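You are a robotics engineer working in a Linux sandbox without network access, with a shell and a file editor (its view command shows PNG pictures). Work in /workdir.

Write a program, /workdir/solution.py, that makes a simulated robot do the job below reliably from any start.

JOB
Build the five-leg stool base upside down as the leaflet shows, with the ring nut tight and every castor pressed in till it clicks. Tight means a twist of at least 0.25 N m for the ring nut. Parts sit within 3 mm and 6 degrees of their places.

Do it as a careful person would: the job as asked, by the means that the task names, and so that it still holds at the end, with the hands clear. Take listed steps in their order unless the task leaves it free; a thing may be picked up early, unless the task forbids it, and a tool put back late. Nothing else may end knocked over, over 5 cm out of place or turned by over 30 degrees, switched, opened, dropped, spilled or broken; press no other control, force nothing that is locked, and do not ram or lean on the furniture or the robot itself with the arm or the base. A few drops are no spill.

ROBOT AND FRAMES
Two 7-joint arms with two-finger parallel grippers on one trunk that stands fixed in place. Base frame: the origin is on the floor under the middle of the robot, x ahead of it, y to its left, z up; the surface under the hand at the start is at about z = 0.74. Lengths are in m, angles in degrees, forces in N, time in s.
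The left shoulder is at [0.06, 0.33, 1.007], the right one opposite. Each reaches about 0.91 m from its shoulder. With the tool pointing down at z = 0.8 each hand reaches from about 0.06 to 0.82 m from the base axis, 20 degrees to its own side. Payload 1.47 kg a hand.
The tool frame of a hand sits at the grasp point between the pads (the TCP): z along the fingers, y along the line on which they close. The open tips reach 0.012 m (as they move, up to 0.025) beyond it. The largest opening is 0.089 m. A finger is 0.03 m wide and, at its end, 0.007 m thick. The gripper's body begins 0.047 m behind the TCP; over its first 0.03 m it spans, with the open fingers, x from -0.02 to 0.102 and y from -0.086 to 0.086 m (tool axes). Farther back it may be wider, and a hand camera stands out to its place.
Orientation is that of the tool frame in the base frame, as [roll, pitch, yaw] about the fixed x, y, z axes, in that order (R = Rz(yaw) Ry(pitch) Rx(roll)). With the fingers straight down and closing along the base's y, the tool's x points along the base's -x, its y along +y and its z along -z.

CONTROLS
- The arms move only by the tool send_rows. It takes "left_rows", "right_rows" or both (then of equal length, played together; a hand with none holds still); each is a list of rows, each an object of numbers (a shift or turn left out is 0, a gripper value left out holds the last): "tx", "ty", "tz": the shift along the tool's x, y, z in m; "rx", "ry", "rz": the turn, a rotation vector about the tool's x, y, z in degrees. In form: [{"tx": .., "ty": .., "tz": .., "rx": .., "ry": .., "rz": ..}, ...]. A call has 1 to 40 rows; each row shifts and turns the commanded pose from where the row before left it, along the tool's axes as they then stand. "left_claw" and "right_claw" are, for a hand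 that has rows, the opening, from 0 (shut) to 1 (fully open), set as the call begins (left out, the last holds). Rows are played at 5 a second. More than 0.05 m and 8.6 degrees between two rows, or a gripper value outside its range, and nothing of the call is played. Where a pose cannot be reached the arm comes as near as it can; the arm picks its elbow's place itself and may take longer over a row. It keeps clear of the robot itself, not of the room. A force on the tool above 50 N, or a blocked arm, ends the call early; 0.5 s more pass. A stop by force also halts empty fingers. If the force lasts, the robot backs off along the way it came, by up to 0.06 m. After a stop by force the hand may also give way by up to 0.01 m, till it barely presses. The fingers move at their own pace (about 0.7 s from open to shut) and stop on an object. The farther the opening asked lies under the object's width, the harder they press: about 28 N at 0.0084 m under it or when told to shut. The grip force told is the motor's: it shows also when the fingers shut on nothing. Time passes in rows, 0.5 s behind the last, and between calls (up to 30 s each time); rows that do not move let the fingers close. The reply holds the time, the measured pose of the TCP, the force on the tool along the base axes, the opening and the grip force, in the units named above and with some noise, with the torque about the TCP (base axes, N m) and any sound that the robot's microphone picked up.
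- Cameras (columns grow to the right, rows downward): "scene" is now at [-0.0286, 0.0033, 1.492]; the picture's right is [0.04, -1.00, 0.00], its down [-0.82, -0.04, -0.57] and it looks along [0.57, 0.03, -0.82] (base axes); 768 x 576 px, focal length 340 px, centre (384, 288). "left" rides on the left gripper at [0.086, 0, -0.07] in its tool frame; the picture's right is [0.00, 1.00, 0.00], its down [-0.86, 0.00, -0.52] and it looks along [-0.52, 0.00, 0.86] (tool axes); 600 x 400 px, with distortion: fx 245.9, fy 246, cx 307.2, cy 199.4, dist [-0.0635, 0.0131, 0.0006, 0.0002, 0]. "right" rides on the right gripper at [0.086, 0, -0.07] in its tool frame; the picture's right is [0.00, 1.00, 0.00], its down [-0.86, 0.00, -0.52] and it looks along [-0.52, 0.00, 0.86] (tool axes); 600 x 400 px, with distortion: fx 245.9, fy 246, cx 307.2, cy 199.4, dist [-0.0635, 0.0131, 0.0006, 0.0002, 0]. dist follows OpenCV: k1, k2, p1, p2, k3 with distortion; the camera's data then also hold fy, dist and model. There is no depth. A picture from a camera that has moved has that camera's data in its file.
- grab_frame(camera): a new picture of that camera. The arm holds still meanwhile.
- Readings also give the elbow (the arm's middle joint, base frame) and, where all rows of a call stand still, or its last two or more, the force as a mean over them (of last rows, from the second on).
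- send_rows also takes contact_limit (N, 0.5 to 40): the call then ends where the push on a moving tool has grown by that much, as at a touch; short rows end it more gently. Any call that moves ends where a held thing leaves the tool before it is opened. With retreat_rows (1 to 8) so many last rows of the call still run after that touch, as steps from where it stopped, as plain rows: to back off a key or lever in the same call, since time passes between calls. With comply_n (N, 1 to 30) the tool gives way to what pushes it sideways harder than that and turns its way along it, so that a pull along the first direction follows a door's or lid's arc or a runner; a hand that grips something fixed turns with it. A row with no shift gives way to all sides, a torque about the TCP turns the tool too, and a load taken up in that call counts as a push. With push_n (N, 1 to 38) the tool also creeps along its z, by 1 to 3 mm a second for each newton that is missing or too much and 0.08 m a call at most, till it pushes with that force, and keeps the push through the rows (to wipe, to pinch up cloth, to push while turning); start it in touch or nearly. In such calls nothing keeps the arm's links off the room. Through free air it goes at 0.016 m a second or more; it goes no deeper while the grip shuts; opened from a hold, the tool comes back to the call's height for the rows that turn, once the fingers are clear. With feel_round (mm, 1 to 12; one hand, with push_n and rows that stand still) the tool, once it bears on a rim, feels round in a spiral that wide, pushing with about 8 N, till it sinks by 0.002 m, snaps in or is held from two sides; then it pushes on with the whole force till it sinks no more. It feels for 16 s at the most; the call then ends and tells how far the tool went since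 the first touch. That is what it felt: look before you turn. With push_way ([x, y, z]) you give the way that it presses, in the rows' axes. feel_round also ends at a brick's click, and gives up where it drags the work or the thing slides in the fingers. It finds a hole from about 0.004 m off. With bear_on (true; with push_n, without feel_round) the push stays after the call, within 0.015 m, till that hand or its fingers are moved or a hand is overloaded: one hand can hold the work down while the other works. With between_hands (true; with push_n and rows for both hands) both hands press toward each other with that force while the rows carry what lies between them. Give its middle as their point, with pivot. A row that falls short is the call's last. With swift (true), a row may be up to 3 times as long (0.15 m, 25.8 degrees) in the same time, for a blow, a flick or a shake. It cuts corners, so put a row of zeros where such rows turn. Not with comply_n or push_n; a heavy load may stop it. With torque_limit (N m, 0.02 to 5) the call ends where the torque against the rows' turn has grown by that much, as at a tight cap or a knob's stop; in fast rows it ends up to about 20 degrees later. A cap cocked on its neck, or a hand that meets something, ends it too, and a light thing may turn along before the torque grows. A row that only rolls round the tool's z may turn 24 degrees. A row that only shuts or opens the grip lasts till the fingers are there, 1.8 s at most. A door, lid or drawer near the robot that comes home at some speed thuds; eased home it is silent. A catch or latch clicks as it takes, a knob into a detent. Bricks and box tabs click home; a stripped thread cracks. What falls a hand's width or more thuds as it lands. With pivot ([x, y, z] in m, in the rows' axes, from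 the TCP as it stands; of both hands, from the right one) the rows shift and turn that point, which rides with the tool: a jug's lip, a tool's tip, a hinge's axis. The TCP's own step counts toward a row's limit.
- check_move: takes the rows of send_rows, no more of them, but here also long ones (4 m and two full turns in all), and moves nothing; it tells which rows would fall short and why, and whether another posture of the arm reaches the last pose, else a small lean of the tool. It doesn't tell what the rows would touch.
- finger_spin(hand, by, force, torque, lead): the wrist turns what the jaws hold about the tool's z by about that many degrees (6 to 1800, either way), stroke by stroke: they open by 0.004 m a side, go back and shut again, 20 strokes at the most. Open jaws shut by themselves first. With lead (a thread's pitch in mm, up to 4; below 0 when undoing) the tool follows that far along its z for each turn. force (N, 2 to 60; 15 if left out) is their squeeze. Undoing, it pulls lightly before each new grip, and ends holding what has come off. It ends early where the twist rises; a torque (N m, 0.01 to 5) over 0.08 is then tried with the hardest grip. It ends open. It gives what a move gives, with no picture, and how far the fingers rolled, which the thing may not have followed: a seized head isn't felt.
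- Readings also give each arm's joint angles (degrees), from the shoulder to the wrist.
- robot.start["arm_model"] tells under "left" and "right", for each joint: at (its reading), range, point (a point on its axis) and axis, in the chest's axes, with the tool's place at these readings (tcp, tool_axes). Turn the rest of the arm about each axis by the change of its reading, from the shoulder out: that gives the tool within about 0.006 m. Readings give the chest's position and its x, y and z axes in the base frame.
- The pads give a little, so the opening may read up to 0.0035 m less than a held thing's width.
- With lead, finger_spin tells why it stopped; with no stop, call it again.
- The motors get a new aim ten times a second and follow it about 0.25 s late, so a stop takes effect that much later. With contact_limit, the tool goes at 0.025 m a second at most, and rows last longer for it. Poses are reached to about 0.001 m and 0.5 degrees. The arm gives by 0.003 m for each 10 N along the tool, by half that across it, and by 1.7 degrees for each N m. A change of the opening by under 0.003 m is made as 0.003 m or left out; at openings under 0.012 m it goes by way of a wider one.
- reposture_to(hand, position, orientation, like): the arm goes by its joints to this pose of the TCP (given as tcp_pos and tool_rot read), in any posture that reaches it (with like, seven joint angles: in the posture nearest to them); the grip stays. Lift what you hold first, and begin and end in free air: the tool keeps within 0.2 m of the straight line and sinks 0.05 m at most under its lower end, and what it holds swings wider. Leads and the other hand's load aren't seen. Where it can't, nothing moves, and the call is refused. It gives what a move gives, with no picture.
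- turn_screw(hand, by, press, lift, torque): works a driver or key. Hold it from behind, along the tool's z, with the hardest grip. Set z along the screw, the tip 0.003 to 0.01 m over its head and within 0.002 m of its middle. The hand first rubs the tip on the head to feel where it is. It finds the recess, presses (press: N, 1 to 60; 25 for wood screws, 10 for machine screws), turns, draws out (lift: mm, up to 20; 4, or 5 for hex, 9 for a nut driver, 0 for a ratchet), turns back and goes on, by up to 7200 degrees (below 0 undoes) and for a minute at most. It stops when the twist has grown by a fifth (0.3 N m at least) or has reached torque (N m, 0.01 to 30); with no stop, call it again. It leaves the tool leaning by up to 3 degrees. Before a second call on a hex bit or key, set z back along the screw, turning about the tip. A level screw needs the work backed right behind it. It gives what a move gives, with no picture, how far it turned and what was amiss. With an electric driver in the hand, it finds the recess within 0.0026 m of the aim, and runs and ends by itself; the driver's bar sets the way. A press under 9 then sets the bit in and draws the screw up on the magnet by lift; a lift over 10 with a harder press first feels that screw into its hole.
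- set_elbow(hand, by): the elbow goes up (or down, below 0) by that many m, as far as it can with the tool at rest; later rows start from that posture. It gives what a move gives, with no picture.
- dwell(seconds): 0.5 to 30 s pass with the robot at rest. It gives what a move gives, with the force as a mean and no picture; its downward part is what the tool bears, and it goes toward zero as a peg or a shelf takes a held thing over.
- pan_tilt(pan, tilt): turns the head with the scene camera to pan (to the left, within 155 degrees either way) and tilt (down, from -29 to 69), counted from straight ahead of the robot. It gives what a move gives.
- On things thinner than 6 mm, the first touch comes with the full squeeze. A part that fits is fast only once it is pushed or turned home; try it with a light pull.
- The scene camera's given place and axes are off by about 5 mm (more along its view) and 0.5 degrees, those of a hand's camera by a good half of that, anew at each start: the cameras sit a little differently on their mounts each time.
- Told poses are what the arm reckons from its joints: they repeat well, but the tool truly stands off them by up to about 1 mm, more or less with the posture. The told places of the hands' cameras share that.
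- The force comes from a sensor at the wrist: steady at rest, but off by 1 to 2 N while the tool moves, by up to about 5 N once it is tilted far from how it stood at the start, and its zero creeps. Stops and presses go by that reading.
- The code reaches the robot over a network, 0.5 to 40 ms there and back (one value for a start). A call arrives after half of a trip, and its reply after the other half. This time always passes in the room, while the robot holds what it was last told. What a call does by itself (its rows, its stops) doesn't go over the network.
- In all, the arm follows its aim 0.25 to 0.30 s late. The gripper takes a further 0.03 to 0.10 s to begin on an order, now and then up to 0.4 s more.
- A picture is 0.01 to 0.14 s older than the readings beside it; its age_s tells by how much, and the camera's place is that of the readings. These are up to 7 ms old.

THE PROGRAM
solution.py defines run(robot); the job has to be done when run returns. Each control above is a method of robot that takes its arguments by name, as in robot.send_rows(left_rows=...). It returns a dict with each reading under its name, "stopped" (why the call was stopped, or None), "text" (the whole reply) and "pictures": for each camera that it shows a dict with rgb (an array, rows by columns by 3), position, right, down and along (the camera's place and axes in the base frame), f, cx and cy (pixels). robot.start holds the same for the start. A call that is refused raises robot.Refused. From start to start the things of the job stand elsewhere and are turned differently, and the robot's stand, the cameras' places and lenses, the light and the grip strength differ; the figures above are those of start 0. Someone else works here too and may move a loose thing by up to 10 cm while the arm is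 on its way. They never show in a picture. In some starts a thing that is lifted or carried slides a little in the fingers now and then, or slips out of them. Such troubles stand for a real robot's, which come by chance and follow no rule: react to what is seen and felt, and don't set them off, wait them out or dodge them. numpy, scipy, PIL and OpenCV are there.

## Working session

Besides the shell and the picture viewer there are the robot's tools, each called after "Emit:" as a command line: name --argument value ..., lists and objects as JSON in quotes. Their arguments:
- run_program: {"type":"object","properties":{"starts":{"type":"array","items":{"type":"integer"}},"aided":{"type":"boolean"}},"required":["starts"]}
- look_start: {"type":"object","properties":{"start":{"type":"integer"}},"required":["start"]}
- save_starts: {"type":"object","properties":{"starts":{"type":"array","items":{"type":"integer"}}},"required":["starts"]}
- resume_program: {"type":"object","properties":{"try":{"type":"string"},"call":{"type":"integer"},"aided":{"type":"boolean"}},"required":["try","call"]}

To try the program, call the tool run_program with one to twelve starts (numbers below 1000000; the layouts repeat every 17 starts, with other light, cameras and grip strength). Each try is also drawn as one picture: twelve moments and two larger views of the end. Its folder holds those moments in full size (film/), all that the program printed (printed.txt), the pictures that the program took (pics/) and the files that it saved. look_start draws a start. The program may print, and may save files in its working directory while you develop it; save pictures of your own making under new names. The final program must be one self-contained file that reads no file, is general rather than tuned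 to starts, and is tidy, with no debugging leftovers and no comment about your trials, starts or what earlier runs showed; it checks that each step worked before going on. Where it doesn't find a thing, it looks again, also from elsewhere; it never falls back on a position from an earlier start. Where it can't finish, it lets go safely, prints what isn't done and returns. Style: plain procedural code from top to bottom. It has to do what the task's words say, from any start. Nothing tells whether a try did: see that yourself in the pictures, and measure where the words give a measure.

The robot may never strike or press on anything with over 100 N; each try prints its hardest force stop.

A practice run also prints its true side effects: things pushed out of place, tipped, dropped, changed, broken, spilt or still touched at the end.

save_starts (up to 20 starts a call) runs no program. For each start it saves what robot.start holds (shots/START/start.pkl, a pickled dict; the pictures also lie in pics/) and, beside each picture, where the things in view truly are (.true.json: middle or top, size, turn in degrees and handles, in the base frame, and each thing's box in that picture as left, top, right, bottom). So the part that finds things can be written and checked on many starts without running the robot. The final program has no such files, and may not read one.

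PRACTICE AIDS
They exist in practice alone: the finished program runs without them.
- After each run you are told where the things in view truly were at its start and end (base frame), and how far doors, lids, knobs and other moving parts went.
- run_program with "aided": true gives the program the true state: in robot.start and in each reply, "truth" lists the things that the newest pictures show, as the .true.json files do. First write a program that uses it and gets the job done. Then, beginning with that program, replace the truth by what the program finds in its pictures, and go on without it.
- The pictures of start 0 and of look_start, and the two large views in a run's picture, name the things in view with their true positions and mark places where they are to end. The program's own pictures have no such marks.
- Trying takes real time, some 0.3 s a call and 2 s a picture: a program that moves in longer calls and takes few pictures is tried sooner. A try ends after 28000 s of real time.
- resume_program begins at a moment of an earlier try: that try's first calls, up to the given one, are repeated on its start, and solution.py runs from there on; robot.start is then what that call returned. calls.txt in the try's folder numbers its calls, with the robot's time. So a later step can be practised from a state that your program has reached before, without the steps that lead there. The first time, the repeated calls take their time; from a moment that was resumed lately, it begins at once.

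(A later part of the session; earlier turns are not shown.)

```bash
cd /workdir && cat src/g_motion.py src/h_grasps.py
```

```text
# ---------------------------------------------------------------- moving

CAMERA_ON_TOOL = shift(0.0863, 0, -0.0707) @ turn(Y, -31.14) @ turn(Z, 90)


def hand_points(width):
    """Points on the outside of a hand at this opening (tool frame)."""
    points = []
    for middle, half in zip(*hand_boxes(width)):
        spacing = 0.009 if middle[2] > -0.04 else 0.02
        axes = [np.linspace(-1, 1, int(2 * size / spacing) + 2) for size in half]
        grid = np.stack(np.meshgrid(*axes), -1).reshape(-1, 3)
        points.append(middle + half * grid[np.abs(grid).max(1) == 1])
    return np.vstack(points)


def clearance(frames, points, things):
    """For each pose, how near these points of it come to the room, the arms' feet or things."""
    result = [np.zeros(0)]
    for first in range(0, len(frames), 200):
        placed = apply(frames[first:first + 200], points)
        feet = [length((placed - shoulder(hand))[..., :2]) - 0.07 for hand in HANDS]
        result.append(np.minimum.reduce([room_gap(placed), gap_to(things, placed, 0.022), *feet]).min(1))
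    return np.concatenate(result)


def rows_between(start, end, step):
    """Rows that carry the tool from one pose to another along a straight line."""
    way = inverse(start) @ end
    spin = Rotation.from_matrix(way[:3, :3]).as_rotvec()
    count = min(36, int(max(length(way[:3, 3]) / step, np.degrees(length(spin)) / 8)) + 1)
    rows = []
    for k in range(count):
        move = Rotation.from_rotvec(-spin * k / count).apply(way[:3, 3])
        values = np.concatenate([move, np.degrees(spin)]) / count
        rows.append(dict(zip(("tx", "ty", "tz", "rx", "ry", "rz"), values.tolist())))
    return rows


def play(hand, rows, width=None, **options):
    """Play rows; returns why they were stopped, or None."""
    if width is not None:
        options[hand + "_claw"] = float(np.clip(width / FULL_OPENING, 0, 1))
    return command("send_rows", **{hand + "_rows": rows}, **options)["stopped"]


def glide(hand, target, step=0.025, **options):
    return play(hand, rows_between(tool(hand), target, step) + [{}], **options)


def set_opening(hand, width):
    play(hand, [{}] * 3, width)


def way_is_clear(hand, start, end, points, things):
    """Whether the arm and these points of the hand stay clear between two postures."""
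    postures = np.linspace(start, end, int(np.abs(end - start).max() / 0.05) + 6)
    gap = arm_gap(hand, postures, joints(other(hand)))
    if gap.min() < min(0.024, gap[0], gap[-1]) - 0.004:
        return False
    tools = forward(hand, postures)[0]
    gone = np.cumsum(length(np.diff(tools[:, :3, 3], axis=0, prepend=tools[:1, :3, 3])))
    gap = clearance(tools, points, things)
    need = np.minimum(gap[0] + 0.1 * gone, gap[-1] + 0.1 * (gone[-1] - gone)) - 0.003
    return (gap > np.minimum(need, 0.018)).all()


def rest_pose(hand):
    if hand == "left":
        return downward((0.42, 0.54, 1.08), 15)
    return downward((0.46, ROOM["wall"] + 0.2, 1.12), 0)


def detours(hand, target, goal):
    """Tool poses and postures to go by: the way's two ends, raised and drawn in, and the resting place."""
    rest, frames = rest_pose(hand), [rest_pose(hand), downward((0.45, shoulder(hand)[1] / 2, 1.05), 0)]
    for end in (tool(hand), target):
        inward = (rest[:3, 3] - end[:3, 3]) * [1, 1, 0]
        frames += [shift(*(share * inward + rise * Z)) @ end
                   for share, rise in ((0, 0.05), (0.1, 0.1), (0.3, 0.17), (0.7, max(0, 1.05 - end[2, 3])))]
        frames.append(downward(end[:3, 3] + 0.3 * inward + 0.15 * Z, heading_of(end[:3, 3] - shoulder(hand))))
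    postures, cost = postures_for(hand, np.array(frames), joints(other(hand)), (joints(hand) + goal) / 2)
    swung = [end + np.radians([inward, -15, 0, 0, 0, 0, 0]) for end in (joints(hand), goal) for inward in (0, 20, 40)]
    postures = np.vstack([postures[np.isfinite(cost)], swung])
    postures = postures[np.isfinite(strain(hand, postures, joints(other(hand))))]
    return forward(hand, postures)[0], postures


def travel(hand, target, then=None):
    """Bring the tool to a pose through free air, in an easy posture; False where there is no way."""
    here, beside, load = joints(hand), joints(other(hand)), ROBOT["held"].get(hand)
    points, things = hand_points(opening(hand)), without(ROOM["parts"], load)
    if load:
        points = np.vstack([points, apply(load["in_hand"], MODELS[load["kind"]]["skin"][:250])])
    goal, cost = postures_for(hand, target[None], beside, here, None if then is None else then[None])
    if np.isinf(cost[0]):
        return False
    frames, postures = detours(hand, target, goal[0])
    usable = clearance(frames, points, things) > 0.02
    stops = [(target, goal[0]), (None, here), *zip(frames[usable], postures[usable])]
    routes, reached = [(0.0, 0.0, [1])], set()
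    while routes:
        _, spent, route = heapq.heappop(routes)
        posture = stops[route[-1]][1]
        if route[-1] in reached or (route[1:] and not way_is_clear(hand, stops[route[-2]][1], posture, points, things)):
            continue
        if route[-1] == 0:
            return all(swing(hand, *stops[k]) for k in route[1:])
        reached.add(route[-1])
        for k, (_, onward) in enumerate(stops):
            total = spent + 0.6 + length(onward - posture)
            heapq.heappush(routes, (total + length(goal[0] - onward) + 0.6 * (k > 0), total, route + [k]))
    return False


def swing(hand, target, posture):
    """Go by the joints; a way that the robot turns down is split in two."""
    stops = [(target, posture)]
    while stops:
        frame, like = stops[-1]
        angles = Rotation.from_matrix(frame[:3, :3]).as_euler("xyz", degrees=True)
        try:
            reply = command("reposture_to", hand=hand, position=frame[:3, 3].tolist(),
                            orientation=angles.tolist(), like=np.degrees(like).tolist())
        except ROBOT["link"].Refused:
            if np.abs(like - joints(hand)).max() < 0.3:
                return False
            halfway = (like + joints(hand)) / 2
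            stops.append((forward(hand, halfway[None])[0][0], halfway))
            continue
        require(not reply["stopped"], f"the {hand} arm was stopped on its way")
        stops.pop()
    return True


def go(hand, target, then=None):
    require(travel(hand, target, then), f"there is no free way for the {hand} arm")


def park(hand):
    if length(tool(hand)[:3, 3] - rest_pose(hand)[:3, 3]) > 0.02:
        go(hand, rest_pose(hand))
    ROBOT["rest"][hand] = joints(hand)


# ---------------------------------------------------------------- looking

def look(camera):
    """A new picture, taken once the arm has come to rest."""
    if camera in HANDS:
        play(camera, [{}])
    return make_view(camera, command("grab_frame", camera=camera)["pictures"][camera])


def look_around(hand, point, distance, count):
    """Up to count pictures of a point from different sides."""
    park(other(hand))
    views, outward = [], heading_of(point - shoulder(hand))
    for side, pitch in ((-80, 5), (0, 31), (80, 5), (140, 15), (-140, 15), (-45, 5), (45, 5), (0, 5),
                        (-50, 60), (50, 60), (0, 60), (-45, 31), (45, 31), (0, 45)):
        frame = downward((0, 0, 0), outward + side, pitch)
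        camera = frame @ CAMERA_ON_TOOL
        if len(views) < count and all(angle_between(view["told"][:3, 2], camera[:3, 2]) > 14 for view in views):
            if travel(hand, shift(*(point - camera[:3, 3] - distance * camera[:3, 2])) @ frame):
                views.append(look(hand))
    return views


def look_everywhere():
    """Pictures of the whole table, from both hands and the head."""
    near, far, wall = max(0.43, ROOM["front"] + 0.14), min(0.68, ROOM["front"] + 0.38), ROOM["wall"]
    rounds = {"left": [(near + 0.02, 0.45, 0, 0), (far + 0.02, 0.47, 0, 31), (far, 0.42, -90, 0),
                       (near, 0.42, -90, 0), (near + 0.06, 0.2, -30, 20)],
              "right": [(near + 0.02, wall + 0.24, 0, 0), (near, wall + 0.19, -90, 20), (far, wall + 0.19, -90, 20),
                        (far + 0.02, wall + 0.22, 0, 31), (far, wall + 0.27, 90, 0), (near, wall + 0.28, 90, 0),
                        (near + 0.08, -0.04, 30, 20)]}
    views = []
    for hand in HANDS:
        park(other(hand))
        for x, y, heading, pitch in rounds[hand]:
            if travel(hand, downward((x, y, ROOM["table"] + 0.26), heading, pitch)):
                views.append(look(hand))
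    park("right")
    return views + [look("scene")]


def whole_table(views):
    return paint_volume(views, (ROOM["front"] - 0.1, ROOM["wall"] - 0.04), (ROOM["front"] + 0.7, 0.8))


def nearer_hand(point):
    return min(HANDS, key=lambda hand: length(point - shoulder(hand)) + 0.25 * (hand in ROBOT["held"]))


def note_found(part, fit):
    move(part, fit["pose"])
    part["firm"] = fit.get("firm", False)


def hunt(part):
    """Find a part that may not be where it was: at that place, around it, then on the whole table."""
    kind, things = part["kind"], things_but(part)
    point = np.append(middle_of(part)[:2], min(middle_of(part)[2], ROOM["table"] + 0.04))
    for hand in HANDS:
        if hand not in ROBOT["held"] and opening(hand) < 0.06:
            set_opening(hand, FULL_OPENING)
    views = look_around(nearer_hand(point), point, 0.22 if kind in ("castor", "insert") else 0.3, 3 + (kind == "castor"))
    fit = full_fit(part, views, things) if views[1:] else {"share": 0}
    found = [fit] if fit["share"] > 0.42 and proven(fit, views, things) and not sunk(kind, fit["pose"], things) else []
    if views and not found:
        found = find(paint_volume(views, point[:2] - 0.2, point[:2] + 0.2), kind, 1, things)
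    found = found or find(whole_table(views + look_everywhere()), kind, 1, things)
    require(found, f"the {kind} is not to be found")
    note_found(part, found[0])


def look_again():
    """Look at the whole table anew, and find the loose parts that are no longer where they were."""
    volume = whole_table(look_everywhere())
    for part in loose_parts():
        views = best_views(volume["views"], middle_of(part), 5)
        share = refit(part, views, (2, 2, 2, 3, 3, 3), others=things_but(part))["share"] if views else 1
        if share < 0.3:
            for fit in find(volume, part["kind"], 1, things_but(part)):
                if fit["share"] > share + 0.1:
                    note_found(part, fit)
# ---------------------------------------------------------------- choosing grasps

ROUND = range(0, 360, 15)
STOP_COST = 4.0


def pinch(frame, width, depth, cost, use="fit", aside=0.0, spare=0.012):
    """A grasp whose pads close on the origin of frame, with the tips depth beyond it.

    Its use is to fit the part, only to carry it, to pass it to the other hand, or to fetch it from a bad place.
    """
    return {"pose": frame @ shift(aside, 0, depth - tip_reach(width)), "width": width, "open": width + spare,
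            "cost": cost, "use": use}


def leg_grasps():
    grasps = []
    for x in (0.072, 0.1, 0.13, 0.16):
        width, top, cost = 0.0385 - 0.06 * x, 0.0488 - 0.121 * x, ((x - 0.085) / 0.06) ** 2
        for heading in (180, 0):
            for pitch in (-15, 0, 15, 30, 45):
                frame = downward((x, 0, top - (0.012 if x < 0.11 else 0.008)), heading, pitch)
                use = "fit" if x < 0.08 and 0 <= pitch <= 30 else "carry"
                grasps.append(pinch(frame, width, 0.011, cost + 5 * (heading == 0 and use == "fit"), use))
    for side in (1, -1):
        frame = shift(0.155, 0.006 * side, 0.015) @ turn(X, -90 * side) @ downward((0, 0, 0), 0)
        grasps.append(pinch(frame, 0.031, 0.011, 1, "pass", spare=0.016))
    return grasps


def insert_grasps():
    grasps = [pinch(downward((0, 0, 0.0283), heading, pitch), 0.0232, 0.007, abs(pitch) / 60)
              for heading in ROUND for pitch in (-15, 0, 15, 30)]
    return grasps + [pinch(downward((0, 0, 0.0283), heading, pitch), 0.0232, 0.005, 1.5, "carry", aside)
                     for heading in ROUND[::2] for pitch in (-50, -35, 45, 60, 80) for aside in (-0.007, 0.007)]


def castor_grasps():
    """By the wheels' faces or treads; those in which the hand's camera doesn't see the stem cost more."""
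    grasps = []
    for heading, last_seen in ((180, -15), (0, -30)):
        for pitch in range(-135, 136, 15):
            frame, cost = downward((0.014, 0, 0.059), heading, pitch), min(1, abs(pitch) / 60)
            if abs(pitch) <= 30:
                grasps.append(pinch(frame, 0.048, 0.012, cost + np.clip((pitch - last_seen) / 20, 0, 1.2)))
            else:
                grasps.append(pinch(frame, 0.048, 0.012, cost + (heading == 0) / 2, "carry"))
            if abs(pitch) <= 105:
                grasps.append(pinch(downward((0.0175, 0, 0.059), heading + 90, pitch), 0.0545, 0.012, 1, "carry"))
    return grasps


GRASPS = {
    "hub": [pinch(downward((0, 0, 0.064), heading, pitch), 0.0385, 0.011, pitch / 60)
            for heading in ROUND for pitch in (0, 15, 30)],
    "leg": leg_grasps(),
    "plate": [pinch(downward((0, 0, 0.012), heading, pitch), 0.052, 0.0058 - pitch / 4000, pitch / 20)
              for heading in ROUND for pitch in (0, 10, 20)],
    "nut": [pinch(downward((0, 0, 0.01), heading, pitch), 0.055, 0.0062 - pitch / 4000, pitch / 20)
            for heading in ROUND for pitch in (0, 10, 20, 35)],
    "insert": insert_grasps(),
    "castor": castor_grasps(),
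}
PRESSING = [grasp for grasp in GRASPS["castor"] if grasp["use"] == "fit"]

# Points of each part round which the fingers may close when none of the grasps above can be had.
HANDLES = {"hub": [(0, 0, 0.064)], "plate": [(0, 0, 0.012)], "nut": [(0, 0, 0.01)],
           "leg": [(x, 0, 0.032 - 0.1 * x) for x in (0.02, 0.05, 0.08, 0.11, 0.14, 0.17)] + [(0.2024, 0, 0.028)],
           "insert": [(0, 0, 0.013), (0, 0, 0.028)], "castor": [(0.0192, 0, 0.059), (0, 0, 0.035), (0, 0, 0.015)]}


def effort(tools, width, things, hands=HANDS):
    """How hard it is for each hand, open to width, to come to each tool pose."""
    _, first, back = np.unique(tools.reshape(-1, 16).round(4) + 0.0, axis=0, return_index=True, return_inverse=True)
    tools, points = tools.reshape(-1, 4, 4)[first], hand_points(width)
    lean = angle_between(tools[:, :3, 2], -Z)
    cost = np.where(lean < 73, (lean / 45) ** 2 + (np.maximum(0, lean - 50) / 7) ** 2, np.inf)
    for backed, need in ((0.0, 0.0005), (0.025, 0.003), (0.05, 0.005), (0.075, 0.008)):
        live = np.isfinite(cost)
        gap = clearance(tools[live] @ shift(z=-backed), points, things)
        cost[live] += np.where(gap > need, (np.maximum(0, need + 0.005 - gap) / 0.005) ** 2, np.inf)
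    live, result = np.isfinite(cost), np.array([cost] * len(hands))
    for costs, hand in zip(result, hands):
        costs[live] += postures_for(hand, tools[live], ROBOT["rest"][other(hand)], then=shift(z=0.07) @ tools[live])[1]
        costs += (np.maximum(0, ROBOT["arm"][hand]["side"] * tools[:, 1, 3] - 0.1) / 0.1) ** 2
    return result[:, back.ravel()]


def efforts(frames, grasps, things):
    """The effort for each hand of holding a part at each of these poses with each grasp."""
    result = np.zeros((len(HANDS), len(frames), len(grasps)))
    widths, poses = (np.array([grasp[key] for grasp in grasps]) for key in ("open", "pose"))
    for width in np.unique(widths):
        tools = np.array(frames)[:, None] @ poses[widths == width]
        result[:, :, widths == width] = effort(tools, width, things).reshape(len(HANDS), len(frames), -1)
    return result + [grasp["cost"] for grasp in grasps]


def pick_efforts(part, grasps, things):
    """The effort of each grasp on a part where it is, for each hand; grasps that failed there count more."""
    cost = efforts([part["pose"]], grasps, things)[:, 0]
    for hand, failed in part["shunned"]:
        tools = part["pose"] @ np.array([grasp["pose"] for grasp in grasps])
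        near = (length(tools[:, :3, 3] - failed[:3, 3]) < 0.015) & (np.abs(tools - failed).max((1, 2)) < 0.5)
        cost[HANDS.index(hand), near] += 2
    if holder_of(part):
        cost[HANDS.index(holder_of(part))] = np.inf
        cost[:, ~used_to(grasps, "fit")] = np.inf
    return cost


def fetching_grasps(part):
    """The easiest ways, upright and slanted, in which the pads meet opposite sides of a part as it lies."""
    model, grasps = MODELS[part["kind"]], []
    turns = pose(part["pose"][:3, :3].T) @ np.array([downward((0, 0, 0), heading, pitch, roll) for heading in ROUND
                                                     for pitch in range(-45, 61, 15) for roll in range(-30, 31, 10)])
    for handle in HANDLES[part["kind"]]:
        near = length(model["skin"] - handle) < 0.045
        points = (model["skin"][near] - handle) @ turns[:, :3, :3]
        normals = model["normals"][near] @ turns[:, :3, :3]
        for depth in (0.011, 0.006):
            between = (np.abs(points[..., 0]) < 0.015) & (points[..., 2] < depth)
            sides = np.array([np.where(between, side * points[..., 1], -1) for side in (1, -1)])
            reach = sides.max(2)
            touch = (sides > reach[..., None] - 0.001)[..., None]
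            spots, ways = ((touch * values).sum(2) / touch.sum(2) for values in (points, normals))
            slant, wedge = angle_between(spots[0] - spots[1], Y), length(ways[0] + ways[1]) / 2
            cost = 1.5 + slant / 15 + wedge / 0.15 + length(handle - model["middle"]) / 0.04 + (depth < 0.01)
            for k in np.flatnonzero((slant < 35) & (wedge < 0.3) & (reach.sum(0) < 0.07)):
                frame = shift(*handle) @ turns[k] @ shift(y=(reach[0, k] - reach[1, k]) / 2)
                grasps.append(pinch(frame, 0.004 * np.ceil(reach[:, k].sum() / 0.004), depth, cost[k], "fetch", spare=0.01))
    cost, by_lean = pick_efforts(part, grasps, things_but()).min(0), [[], [], [], []]
    for k in np.argsort(cost)[:np.isfinite(cost).sum()]:
        chosen = by_lean[int(angle_between((part["pose"] @ grasps[k]["pose"])[:3, 2], -Z) / 20)]
        if len(chosen) < 8 and all(turn_between(grasp["pose"], grasps[k]["pose"]) > 20 for grasp in chosen):
            chosen.append(grasps[k])
    return sum(by_lean, [])


def used_to(grasps, *uses):
    return np.array([grasp["use"] in uses for grasp in grasps], bool)


def holder_of(part):
    return next((hand for hand, held in ROBOT["held"].items() if held is part), None)


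# ---------------------------------------------------------------- choosing places

# How parts may be laid down besides upright, each way with a cost if the part topples from it.
LAYINGS = {"castor": [(turn(Y, 49), 0), (turn(Y, -91), 0), (turn(X, 90), 0), (turn(X, -90), 0), (turn(Y, 30), 2.5)],
           "insert": [(np.eye(4), 0), (turn(Y, 81.5), 0), (turn(Y, 120), 2)],
           "nut": [(np.eye(4), 0), (turn(Y, 35), 3)]}


def place_at(seat, base=None, cost=0.0, uses=("fit",), giver=None):
    """A pose for a part, on another part or in the room, and the grasps with which it may be brought there.

    With a giver, the part is held at that pose for the other hand.
    """
    return {"seat": seat, "base": base, "cost": cost, "uses": uses, "giver": giver}


def pose_of(place):
    return place["seat"] if place["base"] is None else place["base"]["pose"] @ place["seat"]


def table_places(part, things):
    """Places on the table where a part can lie clear of these things: as it rests, or as it lay and may topple."""
    kind = part["kind"]
    solids, skin = without(things, *parts_of(*BOARDS)), MODELS[kind]["skin"][:150]
    lies = LAYINGS.get(kind, [(np.eye(4), 0)])
    if all(angle_between(lie[2, :3], part["pose"][2, :3]) > 8 for lie, _ in lies):
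        lies = lies + [(pose(part["pose"][:3, :3]), 9 if kind == "castor" and part["pose"][2, 2] > 0.9 else 3)]
    costs = np.repeat([cost for _, cost in lies], 12)
    lies = np.array([turn(Z, yaw) @ resting(kind, lie, ROOM["table"]) for lie, _ in lies for yaw in ROUND[::2]])
    spots = grid_of(ROOM["front"] + np.arange(0.07, 0.42, 0.02), np.arange(-0.3, 0.58, 0.02), ROOM["table"] + 0.02)
    spots = spots.reshape(-1, 3)
    score = gap_to(solids, spots, 0.09) - 0.1 * length(spots[:, :2] - [0.45, 0.0])
    places, used = [], 0
    while used < (4 if kind in ("castor", "insert") else 6) and np.isfinite(score.max()):
        spot = spots[score.argmax()]
        frames = grounded(kind, shift(*spot[:2]) @ lies)
        body = apply(frames, skin)
        wider = body + 0.012 * unit((body - spot) * [1, 1, 0])
        good = (np.ptp(floor_under(np.hstack([body, wider])), axis=1) == 0) & (wider[..., 0].min(1) > ROOM["front"])
        good &= (gap_to(solids, body).min(1) > 0.015) & (room_gap(body + 0.05 * Z).min(1) > 0.04)
        places += [place_at(frames[k], None, costs[k], ("fit", "carry", "fetch")) for k in np.flatnonzero(good)]
        used += good.any()
        score[length(spots - spot) < (0.11 if good.any() else 0.03)] = -np.inf
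    return places


def stopovers(part):
    """Places where a part can wait to be taken anew: the table or, for a leg on its side, the other hand."""
    places = table_places(part, things_but(part))
    for place in places:
        for earlier in part["stops"]:
            if angle_between(place["seat"][2, :3], earlier[2, :3]) < 15:
                place["cost"] += 1 + 2 * (length((place["seat"] - earlier)[:3, 3]) < 0.08)
    if part["kind"] == "leg" and abs(part["pose"][2, 2]) < 0.7:
        for yaw in (-25, 0, 25, 155, 180, 205):
            for roll in (-45, 45):
                frame = shift(0.47, 0, ROOM["table"] + 0.16) @ turn(Z, yaw) @ turn(X, roll) @ shift(-0.11)
                places.append(place_at(frame, uses=("pass",), giver="right" if frame[1, 2] > 0 else "left"))
    return places


def place_efforts(places, grasps, things):
    """For each hand, place and grasp: the effort of bringing a part there, and that of taking it from there."""
    takes = efforts([pose_of(place) for place in places], grasps, things)
    gives = takes - [grasp["cost"] for grasp in grasps]
    for k, place in enumerate(places):
        gives[:, k, ~used_to(grasps, *place["uses"])] = np.inf
        if place["giver"]:
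            side = HANDS.index(place["giver"])
            gives[1 - side, k] = takes[side, k] = takes[1 - side, k, ~used_to(grasps, "fit")] = np.inf
    return gives + np.array([[place["cost"]] for place in places]), takes


def plan(part, goals):
    """The first carry of the easiest way to a goal: hand, grasp, and stopovers with their costs from there on."""
    grasps, things, stops = GRASPS[part["kind"]], things_but(part), []
    picks = pick_efforts(part, grasps, things)
    onward = place_efforts(goals, grasps, things)[0].min(1)
    if (picks + onward).min() > STOP_COST + 1.5 and not holder_of(part):
        stops, extra = stopovers(part), fetching_grasps(part)
        if extra:
            grasps, picks = grasps + extra, np.hstack([picks, pick_efforts(part, extra, things)])
            onward = np.hstack([onward, place_efforts(goals, extra, things)[0].min(1)])
    if stops:
        gives, takes = place_efforts(stops, grasps, things)
        for _ in range(4):
            values = (takes + onward[:, None]).min((0, 2)) + STOP_COST
            onward = np.minimum(onward, (gives + values[:, None]).min(1))
        stops = [{**stop, "cost": stop["cost"] + value} for stop, value in zip(stops, values) if np.isfinite(value)]
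    total = picks + onward
    if np.isinf(total.min()):
        return None
    side, best = np.unravel_index(total.argmin(), total.shape)
    return HANDS[side], grasps[best], stops


def by_ease(hand, places):
    """The places to which the hand can bring the part as it now holds it, the easiest first."""
    part = ROBOT["held"][hand]
    places = [place for place in places if place["giver"] in (None, hand) and part["grasp"]["use"] in place["uses"]]
    if not places:
        return []
    tools = np.array([pose_of(place) for place in places]) @ inverse(part["in_hand"])
    cost = effort(tools, part["grasp"]["open"], things_but(), [hand])[0] + [place["cost"] for place in places]
    return [places[k] for k in np.argsort(cost) if np.isfinite(cost[k])]
```

```bash
cd /workdir && cat src/i_handling.py
```

```text
# ---------------------------------------------------------------- taking and placing parts

# How high over its place a part is held while it is lined up.
LOOK_FROM = {"hub": 0.03, "leg": 0.043, "plate": 0.036, "nut": 0.02, "insert": 0.023, "castor": 0.06}
PLAY = (0.3, 0.3, 0.2, 0.1, 0.1, 1.5)
NEARBY = [np.eye(4), turn(Z, 2.3), turn(Z, -2.3), shift(0.004), shift(-0.004), shift(0, 0.004), shift(0, -0.004)]


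def fit_together(part, views, *extra):
    """A part fitted to fresh pictures together with what is fitted to it, and with extra riders."""
    riders = [(rider, PLAY) for rider in riders_of(part) if all(rider is not more for more, _ in extra)] + list(extra)
    spread = (3, 3, 1, 0.4, 0.4, 3) if part["kind"] == "castor" else (3, 3, 2, 4, 4, 4)
    if part["firm"]:
        spread = (3, 3, 0.05, 0.02, 0.02, 1 if part["state"] == "built" else 3)
    return refit(part, views, spread, CLOSE_UP, things_but(part, *(rider for rider, _ in riders)), riders=riders)


def see(part, views):
    """Put a part's pose right from fresh pictures; False where they don't show it at or near its place."""
    before, best = part["pose"], {"share": 0}
    for start in NEARBY if views else []:
        move(part, before @ start)
        fit = fit_together(part, views)
        if fit["share"] > best["share"] + 0.04:
            best = fit
        if best["share"] > 0.45:
            break
    move(part, best["pose"] if best["share"] > 0.33 else before)
    return best["share"] > 0.33


def shows(view, points):
    """The share of these points (base frame) that neither a hand nor its load hides."""
    return np.mean(~behind_hands(view, points) & ~behind_parts(camera_of(view)[:3, 3], points, view["load"]))


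def ring(frame, radius):
    return np.array([(frame @ turn(Z, angle) @ shift(radius))[:3, 3] for angle in ROUND])


def stem_hidden(view, part):
    """Whether this is a castor whose stem the picture doesn't show, so that its tilt cannot be told."""
    stem = ring(part["pose"] @ shift(z=0.008), 0.0075)
    return part["kind"] == "castor" and shows({**view, "load": [part]}, stem) < 0.45


def slid_poses(part):
    """Poses in the hand to which a part may have slid from where it was gripped, the nearest first."""
    gripped, pitches = part["gripped"], [turn(Y, degrees) for degrees in (0, -10, 10, -20, 20, -30, 30)]
    if part["grasp"]["use"] == "fetch":
        return [turn(X, roll) @ turn(Z, yaw) @ pitch @ gripped
                for roll in (0, -20, 20) for yaw in (0, -20, 20) for pitch in pitches]
    aside, out, axle = (4, 5, gripped @ WHEEL) if part["kind"] == "castor" else (1, 2, np.eye(4))
    slides = sorted((0.004 * np.array([x, 0, z]) for x in range(-aside, aside + 1) for z in range(-1, out + 1)), key=length)
    return [shift(*slide) @ axle @ pitch @ inverse(axle) @ gripped for slide in slides for pitch in pitches]


def see_held(hand, view):
    """Find how a part sits in the fingers, also after a slide; returns the share of its edges that bear that out."""
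    part, frame = ROBOT["held"][hand], tool(hand)
    kind, loosely = part["kind"], part["grasp"]["use"] == "fetch"
    blind = not loosely and stem_hidden(view, {"kind": kind, "pose": frame @ part["gripped"]})
    spread = (2, 2, 2, 6, 6, 6) if loosely else (1.2, 1, 1.5, 0.5, 0.4, 0.5) if blind else (1.2, 1, 1.5, 1, 2, 1)

    def fitted(in_hand):
        guess = {"kind": kind, "pose": frame @ in_hand}
        return refit(guess, [{**view, "load": []}], spread, CLOSE_UP, axes=frame[:3, :3])

    fit = slid = fitted(part["gripped"])
    for start in slid_poses(part) if fit["share"] < 0.42 and not blind else []:
        trial = fitted(start)
        if trial["share"] > slid["share"] and (loosely or not stem_hidden(view, trial)):
            slid = trial
        if slid["share"] > 0.53:
            break
    if slid["share"] > fit["share"] + 0.05:
        fit, part["gripped"] = slid, inverse(frame) @ slid["pose"]
    if fit["share"] > 0.2:
        part["in_hand"] = inverse(frame) @ fit["pose"]
    part["pose"] = frame @ part["in_hand"]
    return fit["share"]


def approach(hand, target, width):
    """Bring the open hand to a short way before a grasp; False where there is no way."""
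    if other(hand) not in ROBOT["held"]:
        park(other(hand))
    set_opening(hand, width)
    return travel(hand, target @ shift(z=-0.075), target)


def close_in(hand, target):
    """The last part of the way to a grasp, ready to stop at a touch; then the fingers shut."""
    glide(hand, target @ shift(z=-0.045))
    glide(hand, target, contact_limit=5)
    require(length(tool(hand)[:3, 3] - target[:3, 3]) < 0.004, f"the {hand} hand met something")
    set_opening(hand, 0)


def back_off(hand, width):
    set_opening(hand, width)
    glide(hand, tool(hand) @ shift(z=-0.065))


def grip(hand, part, grasp):
    """Shut a hand on a part; False where the arm has no way to it."""
    part["shunned"].append((hand, part["pose"] @ grasp["pose"]))
    if not approach(hand, part["pose"] @ grasp["pose"], grasp["open"]):
        return False
    views, points = [look(hand)], hand_points(grasp["open"])
    require(see(part, views), f"the {part['kind']} is not where it was")
    target = part["pose"] @ grasp["pose"]
    for thing in without(loose_parts(), part):
        if gap_to([thing], apply(target, points)).min() < 0.012:
            see(thing, views)
    if clearance(target[None], points, things_but(part))[0] < -0.001:
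        return False
    close_in(hand, target)
    least = 0.6 * grasp["width"] if grasp["use"] == "fetch" else grasp["width"] - 0.005
    require(least < opening(hand) < grasp["open"] - 0.005, f"the {part['kind']} was not gripped well")
    in_hand = inverse(tool(hand)) @ part["pose"]
    miss = (in_hand - inverse(grasp["pose"]))[:3, 3]
    if opening(hand) < grasp["width"] + 0.003:
        in_hand = shift(miss[0], 0, miss[2]) @ inverse(grasp["pose"])
    part.update(grasp=grasp, gripped=in_hand, in_hand=in_hand, shunned=[], firm=False)
    ROBOT["held"][hand] = part
    return True


def pick(hand, part, grasp):
    """Take a part from where it lies or from the other hand; False where the arm has no way to it."""
    giver = holder_of(part)
    if not grip(hand, part, grasp):
        return False
    if giver:
        del ROBOT["held"][giver]
        back_off(giver, 0.06)
        park(giver)
    else:
        axis = part["pose"][:3, 2] if part["pose"][2, 2] > 0.85 and part["kind"] == "castor" else Z
        stopped = glide(hand, shift(*0.03 * axis) @ tool(hand), step=0.008) or glide(hand, shift(z=0.04) @ tool(hand))
        require(not stopped, f"the {part['kind']} did not come up with the hand")
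    require(opening(hand) > 0.005, f"the {part['kind']} slipped out")
    return True


def tool_over(hand, place, height):
    return shift(z=height) @ pose_of(place) @ inverse(ROBOT["held"][hand]["in_hand"])


def offset_from(hand, place):
    """Where the held part stands from its place."""
    return (tool(hand) @ ROBOT["held"][hand]["in_hand"] - pose_of(place))[:3, 3]


def hover(hand, place):
    """Carry the held part to a little over its place; False where there is no way."""
    if other(hand) not in ROBOT["held"]:
        park(other(hand))
    height = max(0.055, 0.025 + LOOK_FROM[ROBOT["held"][hand]["kind"]] * bool(place["base"]))
    return travel(hand, tool_over(hand, place, 0 if place["giver"] else height), tool_over(hand, place, 0))


def carry(hand, places):
    """Carry the held part to the easiest of these places that there is a way to."""
    return next((place for place in by_ease(hand, places)[:12] if hover(hand, place)), None)


def line_up(hand, place):
    """Put the held part in line over its seat, by what the hand's camera shows of both."""
    part, base, height = ROBOT["held"][hand], place["base"], LOOK_FROM[ROBOT["held"][hand]["kind"]]
    for attempt in range(4):
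        view = look(hand)
        share = see_held(hand, view)
        require(share > 0.2, f"the {part['kind']} does not show in the {hand} hand")
        hidden = part["kind"] == "castor" and shows(view, ring(pose_of(place) @ shift(z=0.024), 0.0116)) < 0.5
        if (hidden or not see(base, [view])) and attempt == 0:
            require(see(base, look_around(hand, pose_of(place)[:3, 3], 0.26, 2)), f"the {base['kind']} has moved")
            require(hover(hand, place), f"there is no free way for the {hand} arm")
        offset = offset_from(hand, place)
        if length(offset[:2]) < 0.0006 and offset[2] < height + 0.003:
            break
        glide(hand, tool_over(hand, place, height))
    if part["kind"] == "castor":
        slide = length(((part["in_hand"] - inverse(part["grasp"]["pose"])) @ WHEEL)[:3, 3])
        least = (0.35 if stem_hidden(view, part) else 0.39) - 0.01 * part["mishaps"]
        require(share > least and slide < 0.011 + 0.003 * part["mishaps"], "the castor has slid in the fingers")


def lower(hand, place, beyond):
    """Lower the part till it touches or is beyond its seat by so much; returns how high over its seat it is.

    Where it catches early, the hand feels for the hole.
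    """
    part, ROBOT["heard"] = ROBOT["held"][hand], ""
    entered, near, force = (0.021, 0.005, 12) if part["kind"] == "castor" else (0.005, 0.003, 7)
    if part["kind"] == "castor":
        glide(hand, tool_over(hand, place, 0.035))
    glide(hand, tool_over(hand, place, -beyond), step=0.004, contact_limit=5, comply_n=2)
    for attempt in range(3):
        if not clicked() and offset_from(hand, place)[2] > (0.01 if attempt == 2 else entered):
            play(hand, [{}] * 5, push_n=8, feel_round=4, push_way=(-tool(hand)[2, :3]).tolist())
        if not clicked() and offset_from(hand, place)[2] > near:
            down = shift(z=-offset_from(hand, place)[2] - beyond)
            glide(hand, down @ tool(hand), step=0.004, contact_limit=force, comply_n=2)
    return offset_from(hand, place)[2]


def bear_down(hand, force):
    """Push down in short steps, giving way sideways, till it clicks, slides or the force is there; then ease off."""
    start, zero, sent = tool(hand)[:3, 3], reading(hand, "contact_force"), np.zeros(3)
    for _ in range(18):
        push = reading(hand, "contact_force") - zero
        if clicked() or push[2] > force or start[2] - tool(hand)[2, 3] > 0.014:
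            break
        step = np.append(push[:2] / 6000, -np.clip((force - push[2]) / 3500, 0.0025, 0.008))
        glide(hand, shift(*step) @ tool(hand), step=0.002)
        sent += step
    glide(hand, shift(*(tool(hand)[:3, 3] - start - sent)) @ tool(hand), step=0.005)


def tamp(part, top, force):
    """Press down on a point of a part with the fingertips; returns how far over that point they came to rest."""
    ROBOT["heard"] = ""
    frames = [pose((part["pose"] @ grasp["pose"])[:3, :3], top) for grasp in GRASPS[part["kind"]] if grasp["use"] == "fit"]
    frames = np.array([frame @ shift(0.015 * np.sign(round(frame[2, 0], 1)), 0, -tip_reach(0.014)) for frame in frames])
    cost = effort(frames, 0.014, things_but(part)) + [[length(tool(hand)[:3, 3] - top) > 0.15] for hand in HANDS]
    for side, best in zip(*np.unravel_index(np.argsort(cost, None)[:6], cost.shape)):
        hand, frame = HANDS[side], frames[best]
        if np.isfinite(cost[side, best]) and approach(hand, frame, 0.014):
            glide(hand, shift(z=0.015) @ frame)
            glide(hand, shift(z=-0.005) @ frame, step=0.002, contact_limit=4)
            bear_down(hand, force)
            height = tool(hand)[2, 3] - frame[2, 3]
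            glide(hand, shift(z=0.06) @ frame)
            return height
    raise Failed(f"the {part['kind']} cannot be pressed down")


def let_go(hand):
    part = ROBOT["held"].pop(hand)
    part["pose"] = tool(hand) @ part["in_hand"]
    back_off(hand, part["grasp"]["open"] + 0.002)


def put(hand, place):
    """Set the part that hovers over a place down there; one that is held out for the other hand stays."""
    part = ROBOT["held"][hand]
    see_held(hand, look(hand))
    if place["giver"]:
        return
    glide(hand, tool_over(hand, place, 0.035 if part["kind"] == "castor" else 0.025))
    glide(hand, tool_over(hand, place, -0.012), step=0.003, contact_limit=3)
    let_go(hand)
    part.update(pose=pose_of(place), firm=part["kind"] != "castor" and pose_of(place)[2, 2] > 0.999)
    part["stops"].append(part["pose"])
    if not (part["firm"] and see(part, [look(hand)])):
        hunt(part)


def bring(part, goals):
    """Get a part over one of the goals, by stopovers if need be: the hand that holds it, and the goal."""
    for _ in range(10):
        chosen = plan(part, goals)
        if not chosen:
            make_room(part, goals)
            continue
        hand, grasp, stops = chosen
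        if pick(hand, part, grasp):
            place = carry(hand, goals + stops) or carry(hand, stopovers(part))
            require(place, f"there is no place for the {part['kind']}")
            if any(place is goal for goal in goals):
                return hand, place
            put(hand, place)
    raise Failed(f"the {part['kind']} cannot be brought to its place")


def ease_of(part):
    """The least effort of taking a part, with a stopover counted in where the grasp cannot fit it."""
    grasps = GRASPS[part["kind"]]
    return (pick_efforts(part, grasps, things_but(part)) + STOP_COST * ~used_to(grasps, "fit")).min()


def make_room(part, goals):
    """Move aside the loose part that is most in the way."""
    skin = MODELS[part["kind"]]["skin"][:200]
    points = np.vstack([apply(part["pose"], skin), apply(pose_of(goals[0]), skin)])
    loose = without(loose_parts(), part)
    gaps = [gap_to([thing], points, 0.1).min() + np.isinf(ease_of(thing)) for thing in loose]
    require(min(gaps, default=1) < 0.08, f"the {part['kind']} is out of reach")
    put_aside(loose[int(np.argmin(gaps))])


def put_aside(part):
    """Lay a part down away from where it is and from where the legs are to go."""
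    ghosts = [{"kind": "leg", "pose": parts_of("hub")[0]["pose"] @ seat} for seat in LEG_SEATS]
    places = table_places(part, things_but() + ghosts)
    require(places and plan(part, places), f"the {part['kind']} is in the way")
    put(*bring(part, places))


def find_stool():
    """See that the hub stands where it was; if not, find it anew, by its legs once it has some."""
    hub = parts_of("hub")[0]
    before, legs = hub["pose"], parts_of("leg", state="built")
    if not legs:
        return hunt(hub)
    for leg in legs:
        move(leg, before @ leg["seat"])
    views = look_around(nearer_hand(before[:3, 3]), before[:3, 3], 0.3, 3)
    if see(hub, views):
        return
    views += look_everywhere()
    for leg in find(whole_table(views), "leg", 5, parts_of(*BOARDS)):
        move(hub, min((leg["pose"] @ inverse(seat) for seat in LEG_SEATS), key=lambda frame: turn_between(frame, before)))
        if see(hub, best_views(views, hub["pose"][:3, 3], 3)):
            return
    move(hub, before)
    raise Failed("the stool is not to be found")


def recover(part, thoroughly):
    """After a mishap: draw the hands back, set down what they hold, and find the stool and the part again."""
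    hub, lost = parts_of("hub")[0], [part] + without(ROBOT["held"].values(), part)
    command("dwell", seconds=1)
    for hand in HANDS:
        if hand in ROBOT["held"] and opening(hand) < 0.005:
            held = ROBOT["held"].pop(hand)
            held["pose"] = tool(hand) @ held["in_hand"]
        if hand not in ROBOT["held"] and tool(hand)[2, 3] < ROOM["table"] + 0.2:
            back_off(hand, max(opening(hand) + 0.012, 0.04))
    for hand, held in list(ROBOT["held"].items()):
        if glide(hand, shift(z=0.05) @ tool(hand), step=0.004, contact_limit=15 if held is hub else 7):
            let_go(hand)
    if not holder_of(hub):
        find_stool()
    for hand, held in list(ROBOT["held"].items()):
        place = carry(hand, table_places(held, things_but()))
        require(place, f"there is no place for the {held['kind']}")
        put(hand, place)
        lost = without(lost, held)
    for thing in without(lost, hub):
        if thing["state"] == "loose":
            hunt(thing)
    if thoroughly:
        look_again()
```

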